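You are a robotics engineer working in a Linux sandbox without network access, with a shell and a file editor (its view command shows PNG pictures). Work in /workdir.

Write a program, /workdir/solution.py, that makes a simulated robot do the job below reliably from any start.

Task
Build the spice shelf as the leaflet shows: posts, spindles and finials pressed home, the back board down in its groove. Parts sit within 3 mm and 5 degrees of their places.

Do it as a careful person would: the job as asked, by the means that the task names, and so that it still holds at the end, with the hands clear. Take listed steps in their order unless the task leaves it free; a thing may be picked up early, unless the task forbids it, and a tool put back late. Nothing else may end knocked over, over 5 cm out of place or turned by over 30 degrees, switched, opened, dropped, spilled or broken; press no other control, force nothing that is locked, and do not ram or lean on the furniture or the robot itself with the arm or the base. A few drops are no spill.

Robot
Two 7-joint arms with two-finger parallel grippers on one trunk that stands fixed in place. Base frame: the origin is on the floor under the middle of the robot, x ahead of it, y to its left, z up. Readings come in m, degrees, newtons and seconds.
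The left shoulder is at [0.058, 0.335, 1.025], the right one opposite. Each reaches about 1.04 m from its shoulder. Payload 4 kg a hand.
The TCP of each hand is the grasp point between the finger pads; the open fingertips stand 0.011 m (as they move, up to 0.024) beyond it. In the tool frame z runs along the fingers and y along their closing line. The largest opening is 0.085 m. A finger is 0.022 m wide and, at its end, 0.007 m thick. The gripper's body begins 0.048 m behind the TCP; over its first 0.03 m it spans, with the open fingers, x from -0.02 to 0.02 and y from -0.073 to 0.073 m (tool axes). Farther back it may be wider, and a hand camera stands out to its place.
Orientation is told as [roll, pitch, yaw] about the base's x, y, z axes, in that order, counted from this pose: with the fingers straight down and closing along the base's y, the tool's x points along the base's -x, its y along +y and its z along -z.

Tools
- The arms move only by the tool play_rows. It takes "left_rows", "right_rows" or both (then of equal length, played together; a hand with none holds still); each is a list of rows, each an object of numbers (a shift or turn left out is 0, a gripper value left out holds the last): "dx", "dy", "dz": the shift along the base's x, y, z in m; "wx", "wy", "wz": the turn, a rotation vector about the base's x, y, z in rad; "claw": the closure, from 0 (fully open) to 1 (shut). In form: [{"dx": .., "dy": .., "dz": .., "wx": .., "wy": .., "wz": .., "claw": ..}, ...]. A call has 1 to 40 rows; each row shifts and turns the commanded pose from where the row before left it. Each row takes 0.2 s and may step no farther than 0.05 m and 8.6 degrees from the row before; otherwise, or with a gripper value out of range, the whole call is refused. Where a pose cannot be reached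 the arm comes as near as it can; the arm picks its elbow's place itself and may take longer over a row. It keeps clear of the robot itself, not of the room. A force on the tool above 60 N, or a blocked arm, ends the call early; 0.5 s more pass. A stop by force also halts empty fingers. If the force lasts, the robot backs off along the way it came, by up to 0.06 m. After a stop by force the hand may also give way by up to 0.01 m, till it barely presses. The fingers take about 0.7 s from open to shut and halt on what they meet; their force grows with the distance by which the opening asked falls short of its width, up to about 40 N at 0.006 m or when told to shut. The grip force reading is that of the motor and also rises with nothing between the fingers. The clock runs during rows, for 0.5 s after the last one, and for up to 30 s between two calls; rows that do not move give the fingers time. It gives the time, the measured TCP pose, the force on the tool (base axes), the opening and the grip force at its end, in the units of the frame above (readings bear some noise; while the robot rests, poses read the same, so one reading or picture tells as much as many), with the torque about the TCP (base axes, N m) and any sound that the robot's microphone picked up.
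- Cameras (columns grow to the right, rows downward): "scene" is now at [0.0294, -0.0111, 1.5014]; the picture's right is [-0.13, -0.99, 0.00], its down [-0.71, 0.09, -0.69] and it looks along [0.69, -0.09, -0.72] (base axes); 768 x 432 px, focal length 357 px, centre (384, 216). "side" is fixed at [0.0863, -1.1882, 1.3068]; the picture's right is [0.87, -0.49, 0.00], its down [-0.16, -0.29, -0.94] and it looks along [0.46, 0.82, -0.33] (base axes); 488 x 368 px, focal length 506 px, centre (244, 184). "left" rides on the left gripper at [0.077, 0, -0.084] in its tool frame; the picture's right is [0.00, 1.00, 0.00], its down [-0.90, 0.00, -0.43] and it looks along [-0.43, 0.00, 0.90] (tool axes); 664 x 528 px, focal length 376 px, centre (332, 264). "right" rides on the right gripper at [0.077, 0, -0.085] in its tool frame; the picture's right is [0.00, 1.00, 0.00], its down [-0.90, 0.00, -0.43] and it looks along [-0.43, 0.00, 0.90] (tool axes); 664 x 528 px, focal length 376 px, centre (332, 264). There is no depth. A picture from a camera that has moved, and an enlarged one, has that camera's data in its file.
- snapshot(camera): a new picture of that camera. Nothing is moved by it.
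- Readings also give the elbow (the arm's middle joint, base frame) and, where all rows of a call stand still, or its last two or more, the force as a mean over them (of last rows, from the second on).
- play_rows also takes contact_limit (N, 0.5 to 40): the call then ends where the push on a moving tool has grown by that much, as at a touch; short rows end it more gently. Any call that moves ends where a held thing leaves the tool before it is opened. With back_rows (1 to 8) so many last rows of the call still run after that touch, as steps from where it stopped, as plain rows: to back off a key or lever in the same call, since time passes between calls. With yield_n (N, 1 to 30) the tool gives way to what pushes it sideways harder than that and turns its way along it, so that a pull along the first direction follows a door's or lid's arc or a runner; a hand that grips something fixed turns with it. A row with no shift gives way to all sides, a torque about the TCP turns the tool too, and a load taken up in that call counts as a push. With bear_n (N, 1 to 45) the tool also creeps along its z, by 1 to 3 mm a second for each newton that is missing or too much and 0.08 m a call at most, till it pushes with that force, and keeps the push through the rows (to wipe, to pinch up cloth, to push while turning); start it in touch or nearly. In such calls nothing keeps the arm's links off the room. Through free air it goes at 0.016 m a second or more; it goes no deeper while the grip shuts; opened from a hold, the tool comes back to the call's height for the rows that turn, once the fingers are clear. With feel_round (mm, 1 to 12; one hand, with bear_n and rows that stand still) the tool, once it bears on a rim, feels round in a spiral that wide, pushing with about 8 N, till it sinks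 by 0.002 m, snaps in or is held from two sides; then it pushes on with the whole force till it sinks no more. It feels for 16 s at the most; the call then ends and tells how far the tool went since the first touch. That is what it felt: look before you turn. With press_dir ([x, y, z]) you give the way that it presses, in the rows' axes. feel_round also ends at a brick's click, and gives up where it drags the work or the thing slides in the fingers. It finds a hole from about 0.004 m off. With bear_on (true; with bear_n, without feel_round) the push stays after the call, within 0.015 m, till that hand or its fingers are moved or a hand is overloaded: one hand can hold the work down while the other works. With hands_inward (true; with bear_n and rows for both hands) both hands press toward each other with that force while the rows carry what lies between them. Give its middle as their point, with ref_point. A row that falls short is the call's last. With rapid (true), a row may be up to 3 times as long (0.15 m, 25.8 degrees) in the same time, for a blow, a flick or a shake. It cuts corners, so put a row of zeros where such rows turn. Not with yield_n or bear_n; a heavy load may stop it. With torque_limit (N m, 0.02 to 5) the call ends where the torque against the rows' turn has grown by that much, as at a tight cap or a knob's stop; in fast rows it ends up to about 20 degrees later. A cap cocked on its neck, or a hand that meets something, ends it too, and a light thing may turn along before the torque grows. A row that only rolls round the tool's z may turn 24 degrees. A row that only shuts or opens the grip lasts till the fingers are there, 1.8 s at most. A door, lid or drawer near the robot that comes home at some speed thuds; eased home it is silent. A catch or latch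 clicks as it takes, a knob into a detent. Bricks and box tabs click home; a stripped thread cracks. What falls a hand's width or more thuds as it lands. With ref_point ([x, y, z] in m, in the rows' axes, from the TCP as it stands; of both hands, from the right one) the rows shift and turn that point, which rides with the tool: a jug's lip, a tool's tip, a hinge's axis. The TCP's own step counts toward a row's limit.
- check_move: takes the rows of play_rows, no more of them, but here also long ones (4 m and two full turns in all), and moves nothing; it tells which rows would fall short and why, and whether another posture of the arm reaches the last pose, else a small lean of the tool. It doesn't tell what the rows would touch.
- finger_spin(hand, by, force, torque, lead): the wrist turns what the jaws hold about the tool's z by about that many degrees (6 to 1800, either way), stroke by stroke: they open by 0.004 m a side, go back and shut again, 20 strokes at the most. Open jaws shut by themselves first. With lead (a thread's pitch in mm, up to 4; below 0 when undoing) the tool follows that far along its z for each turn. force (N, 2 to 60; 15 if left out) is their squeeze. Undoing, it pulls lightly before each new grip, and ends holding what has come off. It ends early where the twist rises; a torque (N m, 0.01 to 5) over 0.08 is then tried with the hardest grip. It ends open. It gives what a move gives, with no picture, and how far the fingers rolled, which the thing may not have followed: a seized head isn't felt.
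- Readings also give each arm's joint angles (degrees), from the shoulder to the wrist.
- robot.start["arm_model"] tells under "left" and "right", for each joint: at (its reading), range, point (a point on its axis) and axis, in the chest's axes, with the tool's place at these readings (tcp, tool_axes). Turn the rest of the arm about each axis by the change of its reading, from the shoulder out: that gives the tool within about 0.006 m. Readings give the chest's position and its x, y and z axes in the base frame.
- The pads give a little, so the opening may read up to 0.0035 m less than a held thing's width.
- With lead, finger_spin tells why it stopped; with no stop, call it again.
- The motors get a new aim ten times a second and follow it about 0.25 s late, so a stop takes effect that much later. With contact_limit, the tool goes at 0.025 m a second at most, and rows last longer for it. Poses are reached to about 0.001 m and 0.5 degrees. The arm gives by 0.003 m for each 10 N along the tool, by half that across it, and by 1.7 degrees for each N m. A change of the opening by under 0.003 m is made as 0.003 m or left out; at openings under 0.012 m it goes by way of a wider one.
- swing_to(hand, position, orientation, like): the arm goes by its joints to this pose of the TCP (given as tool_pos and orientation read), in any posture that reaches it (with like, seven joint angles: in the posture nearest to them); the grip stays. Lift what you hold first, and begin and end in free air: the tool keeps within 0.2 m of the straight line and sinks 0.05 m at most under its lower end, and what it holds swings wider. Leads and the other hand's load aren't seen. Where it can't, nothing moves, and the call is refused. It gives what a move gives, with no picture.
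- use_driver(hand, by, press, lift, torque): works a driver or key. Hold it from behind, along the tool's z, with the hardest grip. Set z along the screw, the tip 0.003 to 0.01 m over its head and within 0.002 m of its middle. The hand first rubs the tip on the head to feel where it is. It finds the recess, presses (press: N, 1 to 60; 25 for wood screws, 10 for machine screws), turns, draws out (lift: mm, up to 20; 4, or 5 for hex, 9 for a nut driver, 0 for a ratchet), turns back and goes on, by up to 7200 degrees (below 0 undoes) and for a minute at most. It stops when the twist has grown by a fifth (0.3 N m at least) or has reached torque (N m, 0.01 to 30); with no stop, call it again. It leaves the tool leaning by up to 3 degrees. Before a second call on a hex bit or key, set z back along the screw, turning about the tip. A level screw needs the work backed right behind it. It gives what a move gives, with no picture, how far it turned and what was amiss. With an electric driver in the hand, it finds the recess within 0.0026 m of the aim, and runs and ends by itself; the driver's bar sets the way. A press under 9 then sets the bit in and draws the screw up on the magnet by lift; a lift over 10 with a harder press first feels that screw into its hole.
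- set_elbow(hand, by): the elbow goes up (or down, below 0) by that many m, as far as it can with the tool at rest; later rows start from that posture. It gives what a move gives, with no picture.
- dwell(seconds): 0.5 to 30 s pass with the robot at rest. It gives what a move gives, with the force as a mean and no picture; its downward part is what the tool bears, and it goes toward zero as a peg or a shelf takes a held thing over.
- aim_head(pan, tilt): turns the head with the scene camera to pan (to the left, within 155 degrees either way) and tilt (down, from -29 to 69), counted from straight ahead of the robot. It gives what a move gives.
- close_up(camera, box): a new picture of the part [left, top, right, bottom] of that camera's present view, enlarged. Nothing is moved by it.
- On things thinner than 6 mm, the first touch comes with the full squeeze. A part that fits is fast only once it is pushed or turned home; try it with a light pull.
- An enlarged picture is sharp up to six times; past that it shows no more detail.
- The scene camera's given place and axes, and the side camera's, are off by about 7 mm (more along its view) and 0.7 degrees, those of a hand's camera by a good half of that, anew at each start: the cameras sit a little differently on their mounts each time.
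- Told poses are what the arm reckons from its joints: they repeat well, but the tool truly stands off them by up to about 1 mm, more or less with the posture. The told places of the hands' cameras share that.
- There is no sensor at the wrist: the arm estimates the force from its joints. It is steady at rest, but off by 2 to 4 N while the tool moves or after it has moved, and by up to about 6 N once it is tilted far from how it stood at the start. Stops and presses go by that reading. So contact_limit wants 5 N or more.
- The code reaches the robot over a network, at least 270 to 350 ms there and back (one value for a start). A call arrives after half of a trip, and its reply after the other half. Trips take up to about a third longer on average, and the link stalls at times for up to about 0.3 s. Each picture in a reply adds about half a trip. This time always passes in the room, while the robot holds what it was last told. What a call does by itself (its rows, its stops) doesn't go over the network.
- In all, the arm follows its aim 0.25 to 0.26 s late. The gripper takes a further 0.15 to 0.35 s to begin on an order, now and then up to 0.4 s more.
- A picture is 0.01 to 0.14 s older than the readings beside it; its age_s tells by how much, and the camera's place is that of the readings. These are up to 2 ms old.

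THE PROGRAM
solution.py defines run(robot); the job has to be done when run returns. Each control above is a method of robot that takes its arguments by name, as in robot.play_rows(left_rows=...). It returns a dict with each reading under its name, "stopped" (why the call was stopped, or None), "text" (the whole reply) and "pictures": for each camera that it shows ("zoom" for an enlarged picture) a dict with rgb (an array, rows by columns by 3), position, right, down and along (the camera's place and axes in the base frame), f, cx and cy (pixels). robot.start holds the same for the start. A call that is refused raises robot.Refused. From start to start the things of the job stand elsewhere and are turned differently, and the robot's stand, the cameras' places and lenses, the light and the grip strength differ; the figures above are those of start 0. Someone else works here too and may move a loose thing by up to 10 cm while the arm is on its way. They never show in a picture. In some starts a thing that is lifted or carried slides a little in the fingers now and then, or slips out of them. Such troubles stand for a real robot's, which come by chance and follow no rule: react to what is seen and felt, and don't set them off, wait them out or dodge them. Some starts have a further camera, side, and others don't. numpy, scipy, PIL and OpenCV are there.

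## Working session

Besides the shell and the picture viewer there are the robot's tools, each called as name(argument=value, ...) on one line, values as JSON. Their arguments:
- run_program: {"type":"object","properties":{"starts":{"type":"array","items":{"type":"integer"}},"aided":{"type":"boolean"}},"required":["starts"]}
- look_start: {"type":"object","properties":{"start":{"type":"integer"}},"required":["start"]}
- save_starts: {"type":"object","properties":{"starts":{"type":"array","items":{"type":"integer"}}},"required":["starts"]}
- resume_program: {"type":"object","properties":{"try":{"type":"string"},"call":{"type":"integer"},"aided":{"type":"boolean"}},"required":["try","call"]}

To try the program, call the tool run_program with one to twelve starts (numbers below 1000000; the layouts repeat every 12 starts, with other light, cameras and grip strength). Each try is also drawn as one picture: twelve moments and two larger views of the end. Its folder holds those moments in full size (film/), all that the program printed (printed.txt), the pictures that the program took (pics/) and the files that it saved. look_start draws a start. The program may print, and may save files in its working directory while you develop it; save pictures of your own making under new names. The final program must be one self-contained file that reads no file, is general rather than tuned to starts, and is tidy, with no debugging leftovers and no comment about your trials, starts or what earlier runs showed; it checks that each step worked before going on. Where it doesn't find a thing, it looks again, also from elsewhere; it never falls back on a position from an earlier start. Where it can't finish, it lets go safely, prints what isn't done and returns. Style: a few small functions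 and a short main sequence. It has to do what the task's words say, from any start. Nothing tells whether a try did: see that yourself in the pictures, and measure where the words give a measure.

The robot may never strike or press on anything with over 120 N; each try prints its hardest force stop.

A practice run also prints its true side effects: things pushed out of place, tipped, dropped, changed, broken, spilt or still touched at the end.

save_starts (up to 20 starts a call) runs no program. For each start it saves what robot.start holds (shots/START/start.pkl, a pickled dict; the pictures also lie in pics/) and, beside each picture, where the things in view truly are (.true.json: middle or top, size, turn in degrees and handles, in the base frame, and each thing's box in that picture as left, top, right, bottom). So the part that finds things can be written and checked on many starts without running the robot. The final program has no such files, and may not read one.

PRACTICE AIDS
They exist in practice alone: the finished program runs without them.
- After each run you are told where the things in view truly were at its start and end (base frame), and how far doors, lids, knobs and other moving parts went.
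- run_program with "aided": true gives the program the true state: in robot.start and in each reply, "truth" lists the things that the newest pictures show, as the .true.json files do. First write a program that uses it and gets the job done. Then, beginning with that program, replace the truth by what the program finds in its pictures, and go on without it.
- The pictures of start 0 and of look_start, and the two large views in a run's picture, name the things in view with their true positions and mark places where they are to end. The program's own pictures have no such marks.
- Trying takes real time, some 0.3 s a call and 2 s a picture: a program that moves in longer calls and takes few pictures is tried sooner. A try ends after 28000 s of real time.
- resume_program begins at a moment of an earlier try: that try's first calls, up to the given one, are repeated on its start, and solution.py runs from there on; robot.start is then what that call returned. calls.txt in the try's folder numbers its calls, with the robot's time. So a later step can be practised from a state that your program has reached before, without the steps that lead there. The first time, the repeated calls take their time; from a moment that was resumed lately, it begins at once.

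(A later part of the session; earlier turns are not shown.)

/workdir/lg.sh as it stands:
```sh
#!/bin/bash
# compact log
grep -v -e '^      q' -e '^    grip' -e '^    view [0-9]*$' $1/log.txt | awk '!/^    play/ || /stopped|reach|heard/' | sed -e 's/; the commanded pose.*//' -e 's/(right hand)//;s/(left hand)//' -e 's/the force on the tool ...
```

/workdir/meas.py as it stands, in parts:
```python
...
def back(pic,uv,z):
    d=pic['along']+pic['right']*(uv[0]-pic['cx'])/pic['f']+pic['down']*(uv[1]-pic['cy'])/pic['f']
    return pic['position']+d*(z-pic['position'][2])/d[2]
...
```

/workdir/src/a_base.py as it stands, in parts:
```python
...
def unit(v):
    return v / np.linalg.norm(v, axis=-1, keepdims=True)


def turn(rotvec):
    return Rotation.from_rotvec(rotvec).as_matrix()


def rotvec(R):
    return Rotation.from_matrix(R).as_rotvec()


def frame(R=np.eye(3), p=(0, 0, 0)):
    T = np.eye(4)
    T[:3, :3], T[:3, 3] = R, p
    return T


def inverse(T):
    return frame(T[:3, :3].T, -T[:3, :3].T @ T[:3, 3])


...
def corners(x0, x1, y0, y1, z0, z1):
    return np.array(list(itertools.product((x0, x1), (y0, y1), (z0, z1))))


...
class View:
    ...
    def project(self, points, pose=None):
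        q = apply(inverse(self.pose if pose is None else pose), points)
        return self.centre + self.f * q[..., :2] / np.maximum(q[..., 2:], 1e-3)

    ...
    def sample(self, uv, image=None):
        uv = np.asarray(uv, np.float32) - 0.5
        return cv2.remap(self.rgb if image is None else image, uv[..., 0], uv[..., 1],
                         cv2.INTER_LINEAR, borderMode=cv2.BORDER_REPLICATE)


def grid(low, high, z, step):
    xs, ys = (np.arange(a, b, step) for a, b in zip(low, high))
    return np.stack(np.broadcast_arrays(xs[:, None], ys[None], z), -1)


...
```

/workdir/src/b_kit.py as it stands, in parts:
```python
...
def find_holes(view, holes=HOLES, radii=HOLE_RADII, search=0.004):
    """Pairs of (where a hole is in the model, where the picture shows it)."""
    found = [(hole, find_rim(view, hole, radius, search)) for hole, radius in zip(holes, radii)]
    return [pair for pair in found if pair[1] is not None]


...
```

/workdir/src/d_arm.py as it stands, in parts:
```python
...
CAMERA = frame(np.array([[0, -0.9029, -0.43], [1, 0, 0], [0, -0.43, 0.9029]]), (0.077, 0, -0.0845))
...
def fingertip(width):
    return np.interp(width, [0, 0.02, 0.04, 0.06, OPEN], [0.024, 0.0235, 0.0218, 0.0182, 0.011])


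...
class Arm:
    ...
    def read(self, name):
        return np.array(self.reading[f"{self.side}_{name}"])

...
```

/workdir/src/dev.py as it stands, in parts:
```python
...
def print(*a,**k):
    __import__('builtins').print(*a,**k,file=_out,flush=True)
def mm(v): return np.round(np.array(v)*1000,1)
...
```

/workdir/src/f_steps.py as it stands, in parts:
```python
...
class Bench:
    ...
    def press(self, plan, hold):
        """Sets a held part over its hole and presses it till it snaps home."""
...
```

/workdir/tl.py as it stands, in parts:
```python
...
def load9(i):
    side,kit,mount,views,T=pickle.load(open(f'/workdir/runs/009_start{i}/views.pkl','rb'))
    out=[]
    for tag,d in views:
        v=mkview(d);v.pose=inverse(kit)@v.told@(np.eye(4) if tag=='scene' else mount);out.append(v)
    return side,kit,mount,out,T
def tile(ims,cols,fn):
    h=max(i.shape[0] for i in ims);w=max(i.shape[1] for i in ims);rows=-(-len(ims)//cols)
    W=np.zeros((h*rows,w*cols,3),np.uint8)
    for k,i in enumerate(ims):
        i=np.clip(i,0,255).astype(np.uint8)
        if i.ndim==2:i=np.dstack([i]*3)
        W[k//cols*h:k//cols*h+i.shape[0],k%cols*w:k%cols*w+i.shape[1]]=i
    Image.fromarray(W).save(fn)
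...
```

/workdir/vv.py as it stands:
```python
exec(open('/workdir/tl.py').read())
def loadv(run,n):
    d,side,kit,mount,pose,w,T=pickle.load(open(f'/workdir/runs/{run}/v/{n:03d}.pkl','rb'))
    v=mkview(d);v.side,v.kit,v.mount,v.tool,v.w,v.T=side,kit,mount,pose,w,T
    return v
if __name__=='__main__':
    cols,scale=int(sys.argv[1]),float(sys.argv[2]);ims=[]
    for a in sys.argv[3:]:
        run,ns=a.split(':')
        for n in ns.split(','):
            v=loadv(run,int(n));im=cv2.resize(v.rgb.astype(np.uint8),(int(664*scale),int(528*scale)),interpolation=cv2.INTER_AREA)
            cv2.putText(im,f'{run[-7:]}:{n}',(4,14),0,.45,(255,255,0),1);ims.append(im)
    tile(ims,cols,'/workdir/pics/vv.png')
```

View /workdir/pics/vv.png

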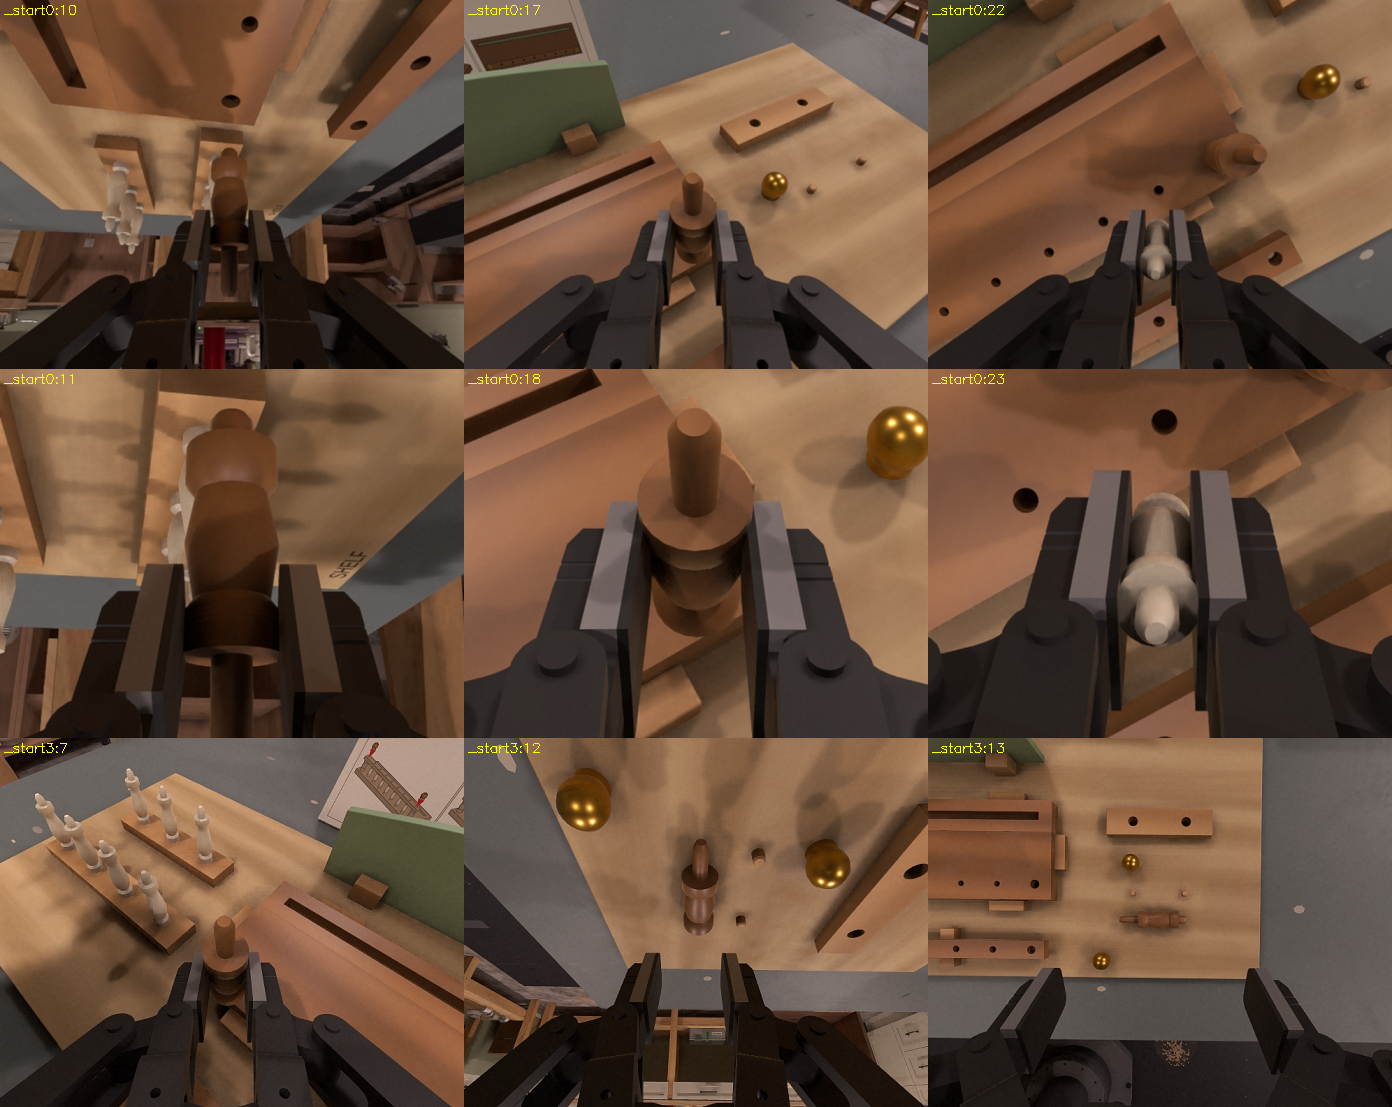

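```bash
cd /workdir && cat > t1.py <<'EOF'
exec(open('/workdir/vv.py').read().split("if __name__")[0])
ims=[]
for i in (0,1,3):
    side,kit,mount,views,T=load9(i)
    v=views[3]
    pose=CAMERA@mount
    h=.0851/2;tip=.011
    S=4
    im=cv2.resize(v.rgb.astype(np.uint8),None,fx=S,fy=S,interpolation=cv2.INTER_CUBIC)
    for s in(1,-1):
        c=corners(-.011,.011,s*h,s*(h+.007),tip-.0375,tip)
        uv=v.project(c,pose)*S
        for p in uv: cv2.circle(im,(int(p[0]),int(p[1])),2,(0,255,0),-1)
    ims+=[im[310*S:460*S,90*S:240*S],im[310*S:460*S,430*S:580*S]]
    print(i,mm(mount[:3,3]),kit[2,3],v.f,v.centre)
tile(ims[:4],2,'pics/t1.png')
EOF
python3 t1.py
```

```text
0 [1.1 2.3 3.6] 0.7695205953674865 375.5 [332. 264.]
1 [2.7 2.  4.5] 0.7720317716804931 375.5 [332. 264.]
3 [ 2.8  0.3 -4.6] 0.771263603984077 375.5 [332. 264.]
```

View /workdir/pics/t1.png

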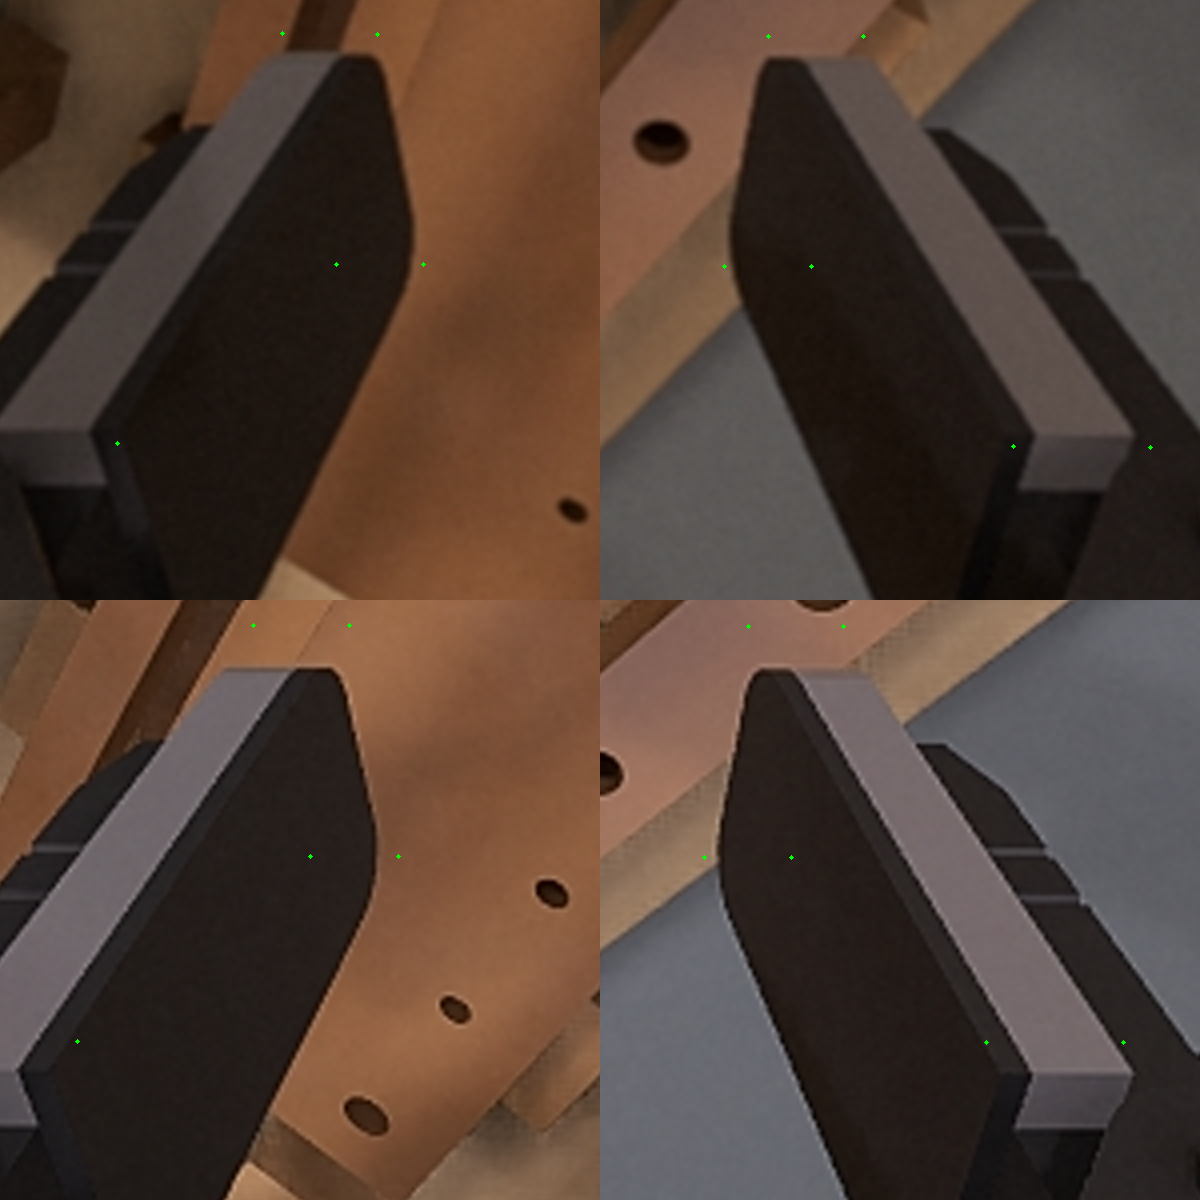

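```bash
cd /workdir && cat > t1.py <<'EOF'
exec(open('/workdir/vv.py').read().split("if __name__")[0])
def find_pad(view, camera, side, width):
    """A corner of a finger's pad in the tool's frame, and the pixel at which the hand's picture shows it."""
    path = np.array([(0.011, 0.002, 0), (0.011, 0, 0), (-0.011, 0, 0), (-0.011, 0, -0.025)]) + (0, width / 2, fingertip(width))
    path = path * (1, side, 1)
    ends = view.project(path, camera)
    rim = np.concatenate([np.linspace(a + 0.15 * (b - a), b + 0.15 * (a - b), 10) for a, b in zip(ends, ends[1:])])
    outward = np.repeat(unit(np.diff(ends, axis=0))[:, ::-1] * (-side, side), 10, 0)
    shifts = grid((-24, -24), (24, 24), 0, 0.3).reshape(-1, 1, 3)[..., :2]
    light = np.log(view.rgb.sum(-1) + 30)
    rise = view.sample(rim + shifts + outward, light) - view.sample(rim + shifts - outward, light)
    return path[1:3].mean(0), view.project(path[1:3].mean(0), camera) + shifts[rise.sum(1).argmax(), 0]
def adjust(kit0,sight,pads,wp=.4):
    def poses(v): return kit0 @ frame(turn(v[3] * Z), v[:3]), frame(turn(v[7:]), v[4:7])
    def misses(v):
        kit, mount = poses(v)
        pixels = [view.project(holes, inverse(kit) @ view.told @ mount) - uv for view, holes, uv in sight]
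        pp=[(view.project(p,CAMERA@mount)-uv)/wp for view,p,uv in pads]
        return np.r_[np.concatenate(pixels).ravel() / 0.4, np.ravel(pp), v[4:7] / 0.004, v[7:] / 0.005]
    f=least_squares(misses, np.zeros(10), x_scale=1e-3, loss="soft_l1")
    return poses(f.x)+(f.fun,)
ims=[]
for i in range(12):
    side,kit,mount,views,T=load9(i)
    sight=[];pads=[];m=mount
    for v in views[2:5]:
        holes, seen = np.array(find_holes(v)).transpose(1, 0, 2);sight.append((v,holes,v.project(seen)))
    for v in views[2:5]:
        pads=[(v,)+find_pad(v,CAMERA@m,s,.0851) for s in(1,-1)]
        k,m,res=adjust(kit,sight,pads,.1)
        print('   ',np.round([p[2] for p in pads],1).ravel(),end='')
    print('\n',i,side,'old',kit[:3,3],mm(mount[:3,3]),'new',k[:3,3],mm(m[:3,3]),np.degrees(rotvec(m[:3,:3])).round(2),'pad res',(res[-10:-6]*.1).round(2),'rms',(res[:-10].std()*.4).round(2))
    S=4;im=cv2.resize(v.rgb.astype(np.uint8),None,fx=S,fy=S,interpolation=cv2.INTER_CUBIC);h=.0851/2;tip=.011
    for s in(1,-1):
        for p in v.project(corners(-.011,.011,s*h,s*(h+.007),tip-.0375,tip),CAMERA@m)*S: cv2.circle(im,(int(p[0]),int(p[1])),2,(0,255,0),-1)
    ims+=[im[310*S:460*S,90*S:240*S],im[310*S:460*S,430*S:580*S]]
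tile(ims[:4],2,'pics/t1.png')
EOF
python3 t1.py
```

```text
    [466.4 346.6 190.9 353.6]    [467.9 354.7 191.2 354. ]    [466.5 346.6 192.8 338.3]
 0 right old [ 0.7152 -0.1301  0.7695] [1.1 2.3 3.6] new [ 0.7131 -0.1293  0.7721] [-0.4  3.5  1. ] [-0.08  0.4  -1.78] pad res [-3.7  -0.05  0.01  0.2 ] rms 0.47
    [465.6 357.5 181.3 356.7]    [463.2 350.5 181.4 357.3]    [464.7 357.8 175.3 357.1]
 1 right old [ 0.7145 -0.0302  0.772 ] [2.7 2.  4.5] new [ 0.7157 -0.0296  0.7677] [ 3.9 -0.4  9.2] [-0.68 -0.2  -0.09] pad res [0.   0.02 0.12 0.01] rms 0.4
    [472.7 357.5 210.3 356.2]    [470.  351.4 205.8 356.5]    [472.2 358.4 205.3 356.7]
 2 right old [ 0.7147 -0.03    0.7705] [-0.9 -0.3 -4.3] new [ 0.7156 -0.0294  0.7667] [-0.5 -2.1 -0.3] [-0.33 -0.75 -0.16] pad res [-0.04 -0.02  0.08  0.08] rms 0.31
    [454.1 351.4 194.8 350.9]    [453.8 351.1 191.8 356.7]    [453.6 353.  190.7 356.6]
 3 right old [ 0.715  -0.0297  0.7713] [ 2.8  0.3 -4.6] new [ 0.7163 -0.0301  0.7692] [ 5.1 -0.6 -2.2] [ 0.11 -0.63  0.91] pad res [ 0.06  0.08  0.13 -0.05] rms 0.55
    [470.8 344.6 190.1 347.6]    [475.1 344.  184.7 346.6]    [475.7 345.2 184.1 348.1]
 4 right old [ 0.7158 -0.0305  0.7704] [0.6 5.5 6.4] new [ 0.7171 -0.0303  0.7667] [0.5 3.6 9.9] [-0.37  0.17  0.54] pad res [-0.01 -0.01 -0.02  0.  ] rms 0.14
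    [454.3 342.7 174.3 347.4]    [457.  349.2 177.1 339.5]    [458.7 348.5 187.8 342.6]
 5 left old [0.5963 0.4848 0.7724] [5.  5.1 1.5] new [0.5963 0.486  0.7709] [-0.9  1.2  3. ] [-0.95  1.44 -1.48] pad res [-0.   -0.27 -2.71  0.06] rms 1.53
    [487.1 352.9 210.1 360.1]    [489.6 361.4 210.1 359.7]    [490.8 361.  205.1 360.3]
 6 right old [0.7152 0.0202 0.7704] [-5.3  0.7  3.7] new [0.7161 0.0207 0.767 ] [-4.9 -0.1  7.4] [ 0.12  0.02 -0.13] pad res [-0.05  0.01  0.08  0.04] rms 0.4
    [457.2 342.5 192.9 349.6]    [459.6 350.4 197.5 349.9]    [460.2 349.4 192.7 349.6]
 7 left old [0.5974 0.4846 0.7686] [ 2.3  1.  -2.7] new [0.5982 0.4847 0.7662] [2.1 0.6 0. ] [-0.32 -0.12  0.06] pad res [-0.08  0.06  0.07  0.  ] rms 0.36
    [464.  368.3 200.3 369.2]    [460.7 361.4 195.4 369.5]    [460.6 364.1 189.4 349.6]
 8 right old [ 0.7146 -0.0792  0.7701] [ 0.3 -3.4 -2.9] new [ 0.7119 -0.0757  0.7686] [0.7 1.2 0.9] [ 1.01 -0.   -2.99] pad res [-0.16 -0.01  0.39  0.39] rms 3.14
    [471.8 353.9 183.2 363.6]    [473.8 363.  181.7 352.9]    [481.9 373.4 179.9 364.2]
 9 right old [ 0.7139 -0.0295  0.7701] [1.6 1.8 7.8] new [ 0.7145 -0.0272  0.7638] [-2.6 -1.2 13.6] [-0.1   0.91 -1.95] pad res [-0.15 -0.07 -0.02  0.14] rms 1.52
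    [456.1 356.3 181.  347.8]    [455.8 354.9 178.3 354.5]    [455.8 355.5 176.7 354.4]
 10 right old [ 0.7142 -0.0296  0.7709] [3.4 3.7 2.7] new [ 0.7149 -0.0293  0.7682] [ 4.9 -0.1  5.4] [-0.44 -0.14 -0.21] pad res [ 0.85  0.01 -0.02 -0.08] rms 0.62
    [455.9 347.7 180.  353.7]    [457.3 354.7 180.3 353.2]    [454.3 354.6 175.  353.8]
 11 right old [ 0.7152 -0.0293  0.7708] [4.5 2.8 3.9] new [ 0.7158 -0.0292  0.7693] [5.6 0.  5.4] [-0.51 -0.2  -0.13] pad res [ 0.27  0.   -0.04 -0.08] rms 0.47
```

```bash
cd /workdir && cat > t1.py <<'EOF'
exec(open('/workdir/vv.py').read().split("if __name__")[0])
CORNER=np.array([0.011,0.0436,-0.0265])
def find_pad(view, camera, side):
    corner = CORNER * (1, side, 1)
    path = corner + np.array([0.03 * Z, 0 * Z, -0.005 * X])
    ends = view.project(path, camera)
    rim = np.concatenate([np.linspace(a + 0.1 * (b - a), b + 0.1 * (a - b), 10) for a, b in zip(ends, ends[1:])])
    outward = np.repeat(unit(np.diff(ends, axis=0))[:, ::-1] * (side, -side), 10, 0)
    shifts = grid((-24, -24), (24, 24), 0, 0.3).reshape(-1, 1, 3)[..., :2]
    light = np.log(view.rgb.min(-1) + 20)
    rise = view.sample(rim + shifts + outward, light) - view.sample(rim + shifts - outward, light)
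    s=rise.reshape(-1,2,10).mean(2).clip(0).prod(1)
    return corner, ends[1] + shifts[s.argmax(), 0], s.max()
def adjust(kit0,sight,pads,wp=.4,z=None):
    def poses(v): return kit0 @ frame(turn(v[3] * Z), v[:3]), frame(turn(v[7:]), v[4:7])
    def misses(v):
        kit, mount = poses(v)
        pixels = [view.project(holes, inverse(kit) @ view.told @ mount) - uv for view, holes, uv in sight]
        pp=[(view.project(p,CAMERA@mount)-uv)/wp for view,p,uv,_ in pads]
        return np.r_[np.concatenate(pixels).ravel() / 0.4, np.ravel(pp), v[4:7] / 0.004, v[7:] / 0.005,(kit[2,3]-z)/1e-4 if z else 0]
    f=least_squares(misses, np.zeros(10), x_scale=1e-3, loss="soft_l1")
    return poses(f.x)+(f.fun,)
ims=[];ALL=[]
for i in range(12):
    side,kit,mount,views,T=load9(i)
    sight=[];pads=[];m=mount
    for v in views[2:5]:
        holes, seen = np.array(find_holes(v)).transpose(1, 0, 2);sight.append((v,holes,v.project(seen)))
    k,m,res=adjust(kit,sight,[],z=.77)
    for v in views[2:8]:
        pads=[(v,)+find_pad(v,CAMERA@m,s) for s in(1,-1)]
        print('',np.round([p[2] for p in pads],1).ravel(),end='')
    c=CAMERA@m;back=[]
    for _,p,uv,_ in pads:
        r=c[:3,:3]@np.r_[(uv-v.centre)/v.f,1];back.append(c[:3,3]+r*(.011-c[0,3])/r[0])
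    print('\n',i,side,mm(back).ravel())
    ALL.append((kit,sight,pads))
    S=3;im=cv2.resize(v.rgb.astype(np.uint8),None,fx=S,fy=S,interpolation=cv2.INTER_CUBIC)
    for p in pads:
        u=(p[2]*S).astype(int);cv2.circle(im,tuple(u.tolist()),2,(0,255,0),-1);ims.append(im[u[1]-90:u[1]+90,u[0]-90:u[0]+90])
tile(ims,8,'pics/t1.png');pickle.dump([(k,[(s[0].__dict__,)+s[1:] for s in si],[(p[0].__dict__,)+p[1:] for p in pa]) for k,si,pa in ALL],open('/tmp/all.pkl','wb'))
EOF
python3 t1.py
```

```text
 [538.8 419.  112.8 418.1] [538.5 418.7  98.1 440. ] [539.1 419.3 112.8 417.8] [538.8 419.  112.8 418.1] [538.8 419.  112.8 417.8] [538.8 419.  112.8 417.8]
 0 right [ 11.   44.  -26.3  11.  -44.3 -26.3]
 [538.3 428.6  94.6 428.4] [538.3 428.3  94.6 428.4] [538.  428.3  78.7 451.8] [538.  428.3  94.6 428.4] [538.  428.3  94.6 428.4] [538.  428.3  94.6 428.4]
 1 right [ 11.   43.8 -26.3  11.  -44.7 -26.1]
 [536.6 419.  146.2 416.7] [536.6 419.  146.2 416.7] [536.6 419.  146.2 416.4] [536.6 419.  146.2 416.7] [536.6 419.  146.2 416.7] [536.6 419.  146.2 416.7]
 2 right [ 11.   44.1 -26.4  11.  -44.1 -26.3]
 [516.1 418.4 125.1 416.7] [515.5 417.2 124.8 416.7] [515.8 418.1 125.1 416.7] [516.1 418.4 125.1 416.7] [515.8 418.1 125.1 416.7] [515.8 418.4 125.1 416.7]
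 3 right [ 11.   44.2 -25.7  11.  -44.2 -25.4]
 [552.  408.6 107.8 411.2] [551.7 408.6 107.5 411.5] [566.7 430.8  92.8 433.4] [552.  408.6 107.8 411.2] [552.  408.6 107.8 411.2] [552.  408.6 107.8 411.2]
 4 right [ 11.   44.4 -26.1  11.  -43.4 -26.4]
 [522.6 411.9  93.  410.5] [522.6 411.9  93.3 410.5] [522.6 411.9  93.3 410.5] [522.6 411.9  93.  410.5] [522.6 412.2  93.  410.5] [522.3 411.9  93.  410.5]
 5 left [ 11.   44.5 -26.1  11.  -44.  -26.3]
 [570.1 428.2 141.5 427.6] [569.8 428.2 141.8 427.3] [570.1 428.2 141.8 427. ] [570.1 428.2 141.8 427.3] [570.1 428.2 141.5 427.9] [570.1 428.2 141.5 427.3]
 6 right [ 11.   44.  -25.8  11.  -44.4 -25.5]
 [519.8 407.6 128.  407.8] [519.8 407.6 128.  407.8] [519.8 407.6 128.  407.8] [519.8 407.6 128.  407.8] [519.5 407.6 128.  407.8] [519.5 407.6 128.  407.8]
 7 left [ 11.   44.2 -26.8  11.  -44.1 -26.8]
 [525.9 433.5 132.8 433.9] [525.9 433.8 132.8 433.9] [525.9 434.1 132.8 433.9] [525.9 434.1 132.8 433.9] [525.9 433.8 132.8 433.9] [525.9 433.8 132.8 433.9]
 8 right [ 11.   44.3 -25.6  11.  -43.8 -25.8]
 [551.5 434.8  96.1 436.5] [551.5 434.8  96.1 436.8] [551.5 435.1  96.1 436.5] [551.5 435.1  96.1 437.1] [551.8 435.1  96.1 436.5] [551.5 435.1  96.1 436.8]
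 9 right [ 11.   44.  -26.8  11.  -43.8 -27.1]
 [527.3 421.1  97.4 419.4] [527.6 421.1  97.7 419.4] [527.3 420.8  97.4 419.7] [527.3 421.1  97.4 419.7] [527.3 421.1  97.4 419.4] [527.3 421.1  97.7 419.4]
 10 right [ 11.   43.6 -27.2  11.  -44.1 -26.9]
 [524.7 420.6  94.8 418.7] [524.4 420.3  94.8 418.7] [524.7 420.3  94.8 418.7] [524.7 420.3  94.8 418.7] [524.7 420.3  94.8 418.7] [524.7 420.3  94.8 418.7]
 11 right [ 11.   44.2 -25.7  11.  -43.8 -25.7]
```

View /workdir/pics/t1.png

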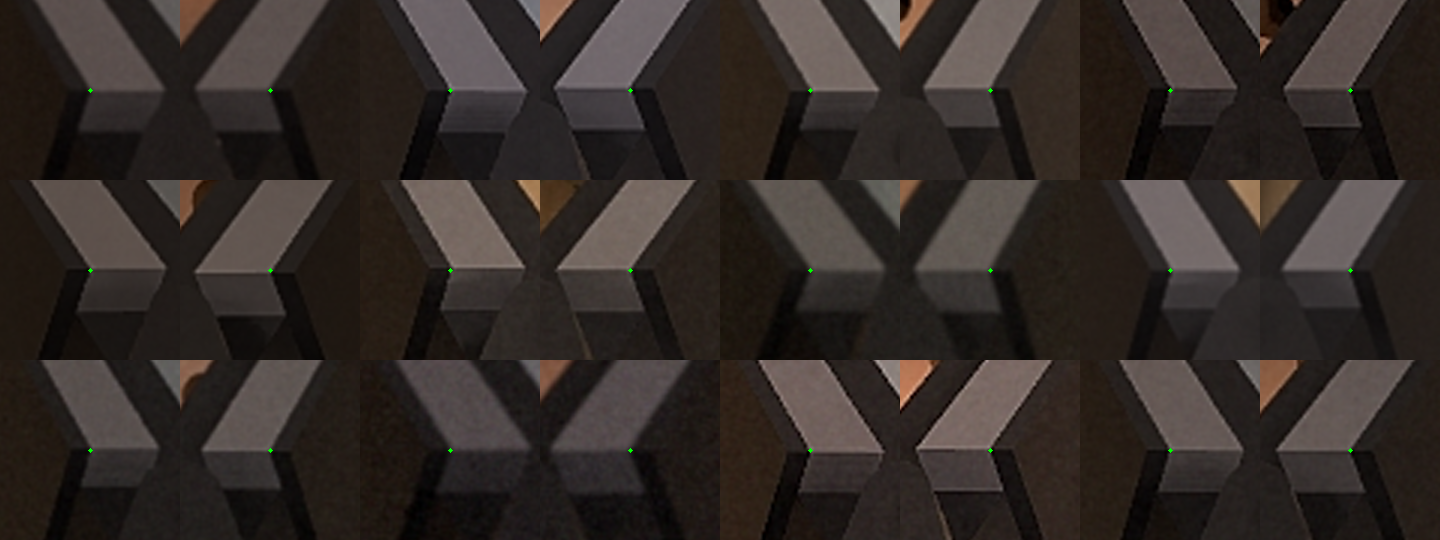

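```bash
cd /workdir && python3 - <<'EOF'
s=open('t1.py').read()
s=s.replace("0.011,0.0436,-0.0265","0.011,0.0441,-0.0262").replace("(-24, -24), (24, 24)","(-18, -18), (18, 18)")
i=s.index("ims=[];ALL")
s=s[:i]+'''
import glob
for run in sorted(glob.glob('runs/010_*')):
    vs=[loadv(run[5:],n) for n in(1,2,3)]
    v=loadv(run[5:],4);kit,m=v.kit,v.mount
    sight=[]
    for v in vs:
        v.pose=inverse(kit)@v.told@m
        holes, seen = np.array(find_holes(v)).transpose(1, 0, 2);sight.append((v,holes,v.project(seen)))
    P=[[find_pad(v,CAMERA@m,s) for v in vs] for s in(1,-1)]
    pads=[(v,p[0][0],np.median([q[1] for q in p],0),0) for p in P]
    k,m2,res=adjust(kit,sight,pads,.2)
    print(run,[np.ptp([q[1] for q in p],axis=0).max().round(1) for p in P],kit[:3,3],k[:3,3],mm(m[:3,3]),mm(m2[:3,3]),'pad',(res[-11:-7]*.2).round(2),'rms',(res[:-11].std()*.4).round(2))
for i in range(12):
    side,kit,m,views,T=load9(i);vs=views[2:5];sight=[]
    for v in vs:
        holes, seen = np.array(find_holes(v)).transpose(1, 0, 2);sight.append((v,holes,v.project(seen)))
    P=[[find_pad(v,CAMERA@m,s) for v in vs] for s in(1,-1)]
    pads=[(v,p[0][0],np.median([q[1] for q in p],0),0) for p in P]
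    k,m2,res=adjust(kit,sight,pads,.2)
    print(i,[np.ptp([q[1] for q in p],axis=0).max().round(1) for p in P],kit[:3,3],k[:3,3],mm(m[:3,3]),mm(m2[:3,3]),'pad',(res[-11:-7]*.2).round(2),'rms',(res[:-11].std()*.4).round(2))
'''
open('t1.py','w').write(s)
EOF
python3 t1.py
```

```text
runs/010_start0 [np.float64(0.0), np.float64(0.3)] [ 0.7151 -0.1301  0.7717] [ 0.7151 -0.1301  0.77  ] [1.4 2.5 1.5] [1.3 2.6 3.3] pad [-0.01 -0.01 -0.    0.  ] rms 0.1
runs/010_start1 [np.float64(0.9), np.float64(0.0)] [ 0.7151 -0.03    0.7685] [ 0.7151 -0.0299  0.7697] [3.1 1.3 8. ] [3.1 1.3 6.8] pad [ 0.   -0.01  0.01  0.01] rms 0.09
runs/010_start3 [np.float64(0.0), np.float64(0.3)] [ 0.715  -0.0293  0.7662] [ 0.7151 -0.0293  0.7703] [3.2 0.  0.4] [ 2.9  0.7 -3.7] pad [-0.01  0.07  0.03  0.01] rms 0.2
runs/010_start5 [np.float64(0.3), np.float64(0.3)] [0.5971 0.4851 0.7717] [0.597  0.4851 0.7697] [4.7 3.9 1.9] [4.7 4.1 3.9] pad [-0.   -0.01  0.    0.01] rms 0.1
0 [np.float64(0.6), np.float64(0.3)] [ 0.7152 -0.1301  0.7695] [ 0.7151 -0.1301  0.7698] [1.1 2.3 3.6] [1.3 2.6 3.4] pad [ 0.01  0.04  0.08 -0.  ] rms 0.13
1 [np.float64(0.3), np.float64(0.0)] [ 0.7145 -0.0302  0.772 ] [ 0.7151 -0.0299  0.77  ] [2.7 2.  4.5] [3.2 1.2 6.7] pad [-0.    0.04  0.14  0.03] rms 0.23
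2 [np.float64(0.0), np.float64(0.0)] [ 0.7147 -0.03    0.7705] [ 0.7149 -0.0299  0.7698] [-0.9 -0.3 -4.3] [-1.  -0.5 -3.6] pad [-0.05 -0.03  0.03  0.08] rms 0.11
3 [np.float64(0.9), np.float64(0.6)] [ 0.715  -0.0297  0.7713] [ 0.7152 -0.0296  0.7705] [ 2.8  0.3 -4.6] [ 2.7  0.4 -3.9] pad [-0.09  0.01  0.06  0.06] rms 0.15
4 [np.float64(0.0), np.float64(0.3)] [ 0.7158 -0.0305  0.7704] [ 0.716  -0.0306  0.77  ] [0.6 5.5 6.4] [0.1 5.2 6.7] pad [-0.03 -0.04 -0.1  -0.  ] rms 0.19
5 [np.float64(0.3), np.float64(0.3)] [0.5963 0.4848 0.7724] [0.597  0.4851 0.77  ] [5.  5.1 1.5] [4.4 4.2 3.9] pad [-0.12  0.03  0.02  0.03] rms 0.19
6 [np.float64(0.3), np.float64(0.3)] [0.7152 0.0202 0.7704] [0.7152 0.0202 0.7705] [-5.3  0.7  3.7] [-5.1  0.9  3.7] pad [-0.02  0.01  0.05  0.02] rms 0.15
7 [np.float64(0.0), np.float64(0.0)] [0.5974 0.4846 0.7686] [0.5973 0.4845 0.7693] [ 2.3  1.  -2.7] [ 2.1  1.7 -3.3] pad [-0.06  0.02  0.02  0.02] rms 0.13
8 [np.float64(0.0), np.float64(0.0)] [ 0.7146 -0.0792  0.7701] [ 0.7146 -0.0793  0.7704] [ 0.3 -3.4 -2.9] [ 0.1 -3.1 -3.3] pad [-0.02  0.01 -0.05 -0.02] rms 0.13
9 [np.float64(0.3), np.float64(0.3)] [ 0.7139 -0.0295  0.7701] [ 0.7143 -0.0296  0.7696] [1.6 1.8 7.8] [1.9 1.3 8.4] pad [ 0.06  0.04  0.01 -0.07] rms 0.13
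10 [np.float64(0.3), np.float64(0.3)] [ 0.7142 -0.0296  0.7709] [ 0.7145 -0.0294  0.7696] [3.4 3.7 2.7] [3.5 2.6 4. ] pad [ 0.02 -0.03 -0.01 -0.  ] rms 0.19
11 [np.float64(0.9), np.float64(0.3)] [ 0.7152 -0.0293  0.7708] [ 0.7154 -0.0293  0.7705] [4.5 2.8 3.9] [4.3 2.6 4. ] pad [-0.02 -0.03 -0.06 -0.  ] rms 0.11
```

```bash
cd /workdir
for s in 0 1 3 5; do grep -A2 -e 'view' runs/010_start$s/log.txt | grep -B1 '^      q' | grep -v '^--' | tr -s ' ' | tr '\n' ' ' | sed 's/view/\nview/g' | cut -c1-200; done; python3 vv.py 3 0.7 010_start0:20,21,9,13,15,25
```

```text
 
view 4  q finial [ -29.8 -240. -7.2] [0. 0. 1.] 0.84 0.51  q post [ 58.6 -231.1 -8. ] [-0.74 0.67 0. ] 0.9 0.45  
view 5  q post [ 38.1 -323.6 4. ] [-0.02 1. 0. ] 0.27 0.2  
view 8  q finial [-204.1 -107. -20. ] [ 0.76 -0.65 0. ] 0.58 0.49  
view 9  q post [ 58. -231. -8.] [-0.74 0.67 0. ] 0.79 0.5  
view 13  q post [ 98.6 -352.8 -8. ] [ 0.52 -0.86 0. ] 0.87 0.51  
view 14  q post [ 98.6 -352.9 -8. ] [ 0.51 -0.86 0. ] 0.88 0.53  
view 15  q post [ -95. -336.6 -8. ] [0.24 0.97 0. ] 0.49 0.45  
view 16  q post [ -95.4 -336.4 -8. ] [0.24 0.97 0. ] 0.47 0.44  
view 20  q spindle [-40.1 232.2 15.8] [0. 0. 1.] 0.36 0.44  q spindle [ 20.2 123.5 6.8] [ 0.39 -0.92 0. ] 0.55 0.22  
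view 21  q spindle [-40. 278.1 15.8] [0. 0. 1.] 0.53 0.47  
view 25  q spindle [ 35.1 254.7 15.8] [0. 0. 1.] 0.71 0.53  
view 29  q spindle [-40. 324. 15.8] [0. 0. 1.] 0.65 0.54 
 
view 4  q finial [-134.1 -265.2 -7.2] [0. 0. 1.] 0.82 0.54  q finial [ 15.9 -222.8 -7.2] [0. 0. 1.] 0.88 0.54  
view 5  q post [ 118. -381. -8.] [-0.11 0.99 0. ] 0.58 0.49  
view 9 | post [ 68 -239 -6] tilt 90  q post [ 63.3 -235.7 -8. ] [ 0.79 -0.61 0. ] 0.96 0.52  
view 10  q post [ 63.5 -235.5 -8. ] [ 0.79 -0.61 0. ] 0.97 0.52  
view 11  q post [ -69. -230.9 -8. ] [-0.14 0.99 0. ] 0.59 0.46  
view 15 | spindle [-41 232 18] tilt 0  q spindle [-40.9 232. 15.8] [0. 0. 1.] 0.47 0.46  
view 19 | spindle [-41 278 18] tilt 0  q spindle [-41.2 277.9 15.8] [0. 0. 1.] 0.6 0.51  
view 26 | spindle [ 34 255 19] tilt 0  q spindle [ 32.6 254.5 15.8] [0. 0. 1.] 0.54 0.35 
 
view 4  q finial [-123.1 -236.3 -7.2] [0. 0. 1.] 0.89 0.52  q finial [ -12.1 -268.1 -7.2] [0. 0. 1.] 0.92 0.52  
view 5  q post [ 68.2 -362.9 -8. ] [0.78 0.62 0. ] 0.82 0.47  
view 6  q post [ -70.2 -372.7 -8. ] [0.11 0.99 0. ] 0.43 0.46  
view 10  q post [ 51.9 -219.1 -8. ] [ 1. -0.03 0. ] 0.88 0.48  
view 11  q post [ 52.2 -219.4 -8. ] [ 1. -0.03 0. ] 0.86 0.47  
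view 12  q post [ -75.9 -303.7 -8. ] [-0. 1. 0.] 0.38 0.43  q post [ 24.8 -248.6 -8. ] [-0.22 -0.98 0. ] 0.35 0.23  
view 13  q post [ -75.5 -299.1 -8. ] [-0.01 1. 0. ] 0.92 0.45  q post [ 35.3 -323. 4. ] [0.01 1. 0. ] 0.3 0.17  
view 14  q post [ -76. -303.8 -8. ] [-0. 1. 0.] 0.32 0.42  q post [ 70.8 -606.2 -20. ] [0.9 0.44 0. ] 0.59 0.14  
view 15  q post [ -75.7 -298.8 -8. ] [-0. 1. 0.] 0.91 0.45  
view 16  q post [ -75.9 -303.7 -8. ] [-0. 1. 0.] 0.35 0.42  q post [ 25.3 -246.5 -8. ] [-0.25 -0.97 0. ] 0.21 0.24  
view 17  q post [ -75.7 -299.3 -8. ] [-0.01 1. 0. ] 0.91 0.45  q post [ 35.5 -324.6 4. ] [0.02 1. 0. ] 0.35 0.17  
view 18  q post [ -76.2 -303.6 -8. ] [-0.01 1. 0. ] 0.39 0.43  q post [ 202.9 -646.4 -6.2] [0. 0. 1.] 0.87 0.15  
view 19  q post [ -75.9 -299.1 -8. ] [-0. 1. 0.] 0.91 0.44  q post [ 35.9 -324.1 4. ] [0.12 0.99 0. ] 0.28 0.18  
view 20  q post [ -75.9 -303.9 -8. ] [-0. 1. 0.] 0.34 0.42  q post [ 83.5 -685.8 -20. ] [-0.8 -0.6 0. ] 0.56 0.04  
view 21  q post [ -75.7 -299. -8. ] [-0.01 1. 0. ] 0.9 0.46  q post [ 35.8 -312.7 4. ] [ 0.04 -1. 0. ] 0.28 0.18  
view 22  q post [ -76.1 -303.8 -8. ] [-0. 1. 0.] 0.36 0.42  q post [ 25.1 -247.8 -8. ] [-0.21 -0.98 0. ] 0.23 0.24 
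 
view 4  q finial [-108.3 -242.6 -7.2] [0. 0. 1.] 0.89 0.51  q finial [ -32.4 -204.2 -7.2] [0. 0. 1.] 0.91 0.53  
view 5  q post [ 124.5 -316.9 -8. ] [-0.96 0.29 0. ] 0.73 0.53  
view 9  q post [ 93.9 -256.5 -8. ] [0.93 0.38 0. ] 0.8 0.51  
view 10  q post [ 94.1 -256.8 -8. ] [0.92 0.38 0. ] 0.78 0.48  
view 11 | post [ -94 -290 43] tilt 90  q post [-100.9 -305.2 -8. ] [0.38 0.92 0. ] -0.25 -0.02  q post [-107.1 -293.4 -8. ] [-0.88 0.48 0. ] 0.78 0.19  
view 12 | post [-120 -273 167] tilt 90  q post [-140.9 -227.7 -8. ] [0.86 0.51 0. ] 0.92 0.23  q post [-189.6 -254.7 -20. ] [-0.82 -0.57 0. ] 0.93 0.18  
view 13 | post [ -32 -276 157] tilt 90  q post [ -55.4 -234.2 -8. ] [0.83 0.56 0. ] 0.93 0.24  q post [ -92.4 -262.8 -8. ] [0.77 0.63 0. ] 0.94 0.2  
view 14 | post [-208 -173 157] tilt 90  q post [-228.7 -126.2 -20. ] [0.87 0.49 0. ] 0.93 0.26  q post [-272.9 -151.8 -20. ] [0.84 0.54 0. ] 0.94 0.21  
view 15 | post [-136 -452 157] tilt 90  q post [-177.2 -414.6 -20. ] [0.96 0.29 0. ] 0.95 0.29  q post [-199.3 -423. -20. ] [-0.83 -0.55 0. ] 0.93 0.22  
view 16 | post [ 73 -182 157] tilt 90  q post [ 8.5 -197.1 -8. ] [0.72 0.69 0. ] 0.46 0.16  q post [ 74.9 -110.4 -8. ] [0.6 0.8 0. ] 0.77 0.18  
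view 17 | post [-40 16 156] tilt 90  q post [-83.7 35.4 -8. ] [-0.28 -0.96 0. ] 0.87 0.2  q post [-76.4 55.2 -8. ] [0.57 0.82 0. ] 0.83 0.16  
view 18 | post [-189 132 158] tilt 90  q finial [-152.1 194.1 -20. ] [-1. -0.07 0. ] 0.38 0.25  q post [-235.1 175.4 -20. ] [1. 0.08 0. ] 0.68 0.32  
view 19 | post [ 68 203 156] tilt 90  q post [ 29.4 236. 4. ] [-0.17 -0.99 0. ] 0.64 0.24  q post [ 16.1 209.9 -8. ] [0.13 0.99 0. ] 0.92 0.23  
view 20 | post [-39 314 157] tilt 90  q post [-85.3 315.6 -8. ] [-0.01 -1. 0. ] 0.95 0.17  q post [-64.6 361.4 -8. ] [-0.49 -0.87 0. ] 0.64 0.2  
view 21 | post [-215 401 157] tilt 90  q post [-259.5 416.9 -20. ] [-0.75 -0.66 0. ] 0.92 0.24  q post [-223.6 465.1 -20. ] [-0.68 -0.73 0. ] 0.73 0.22 
```

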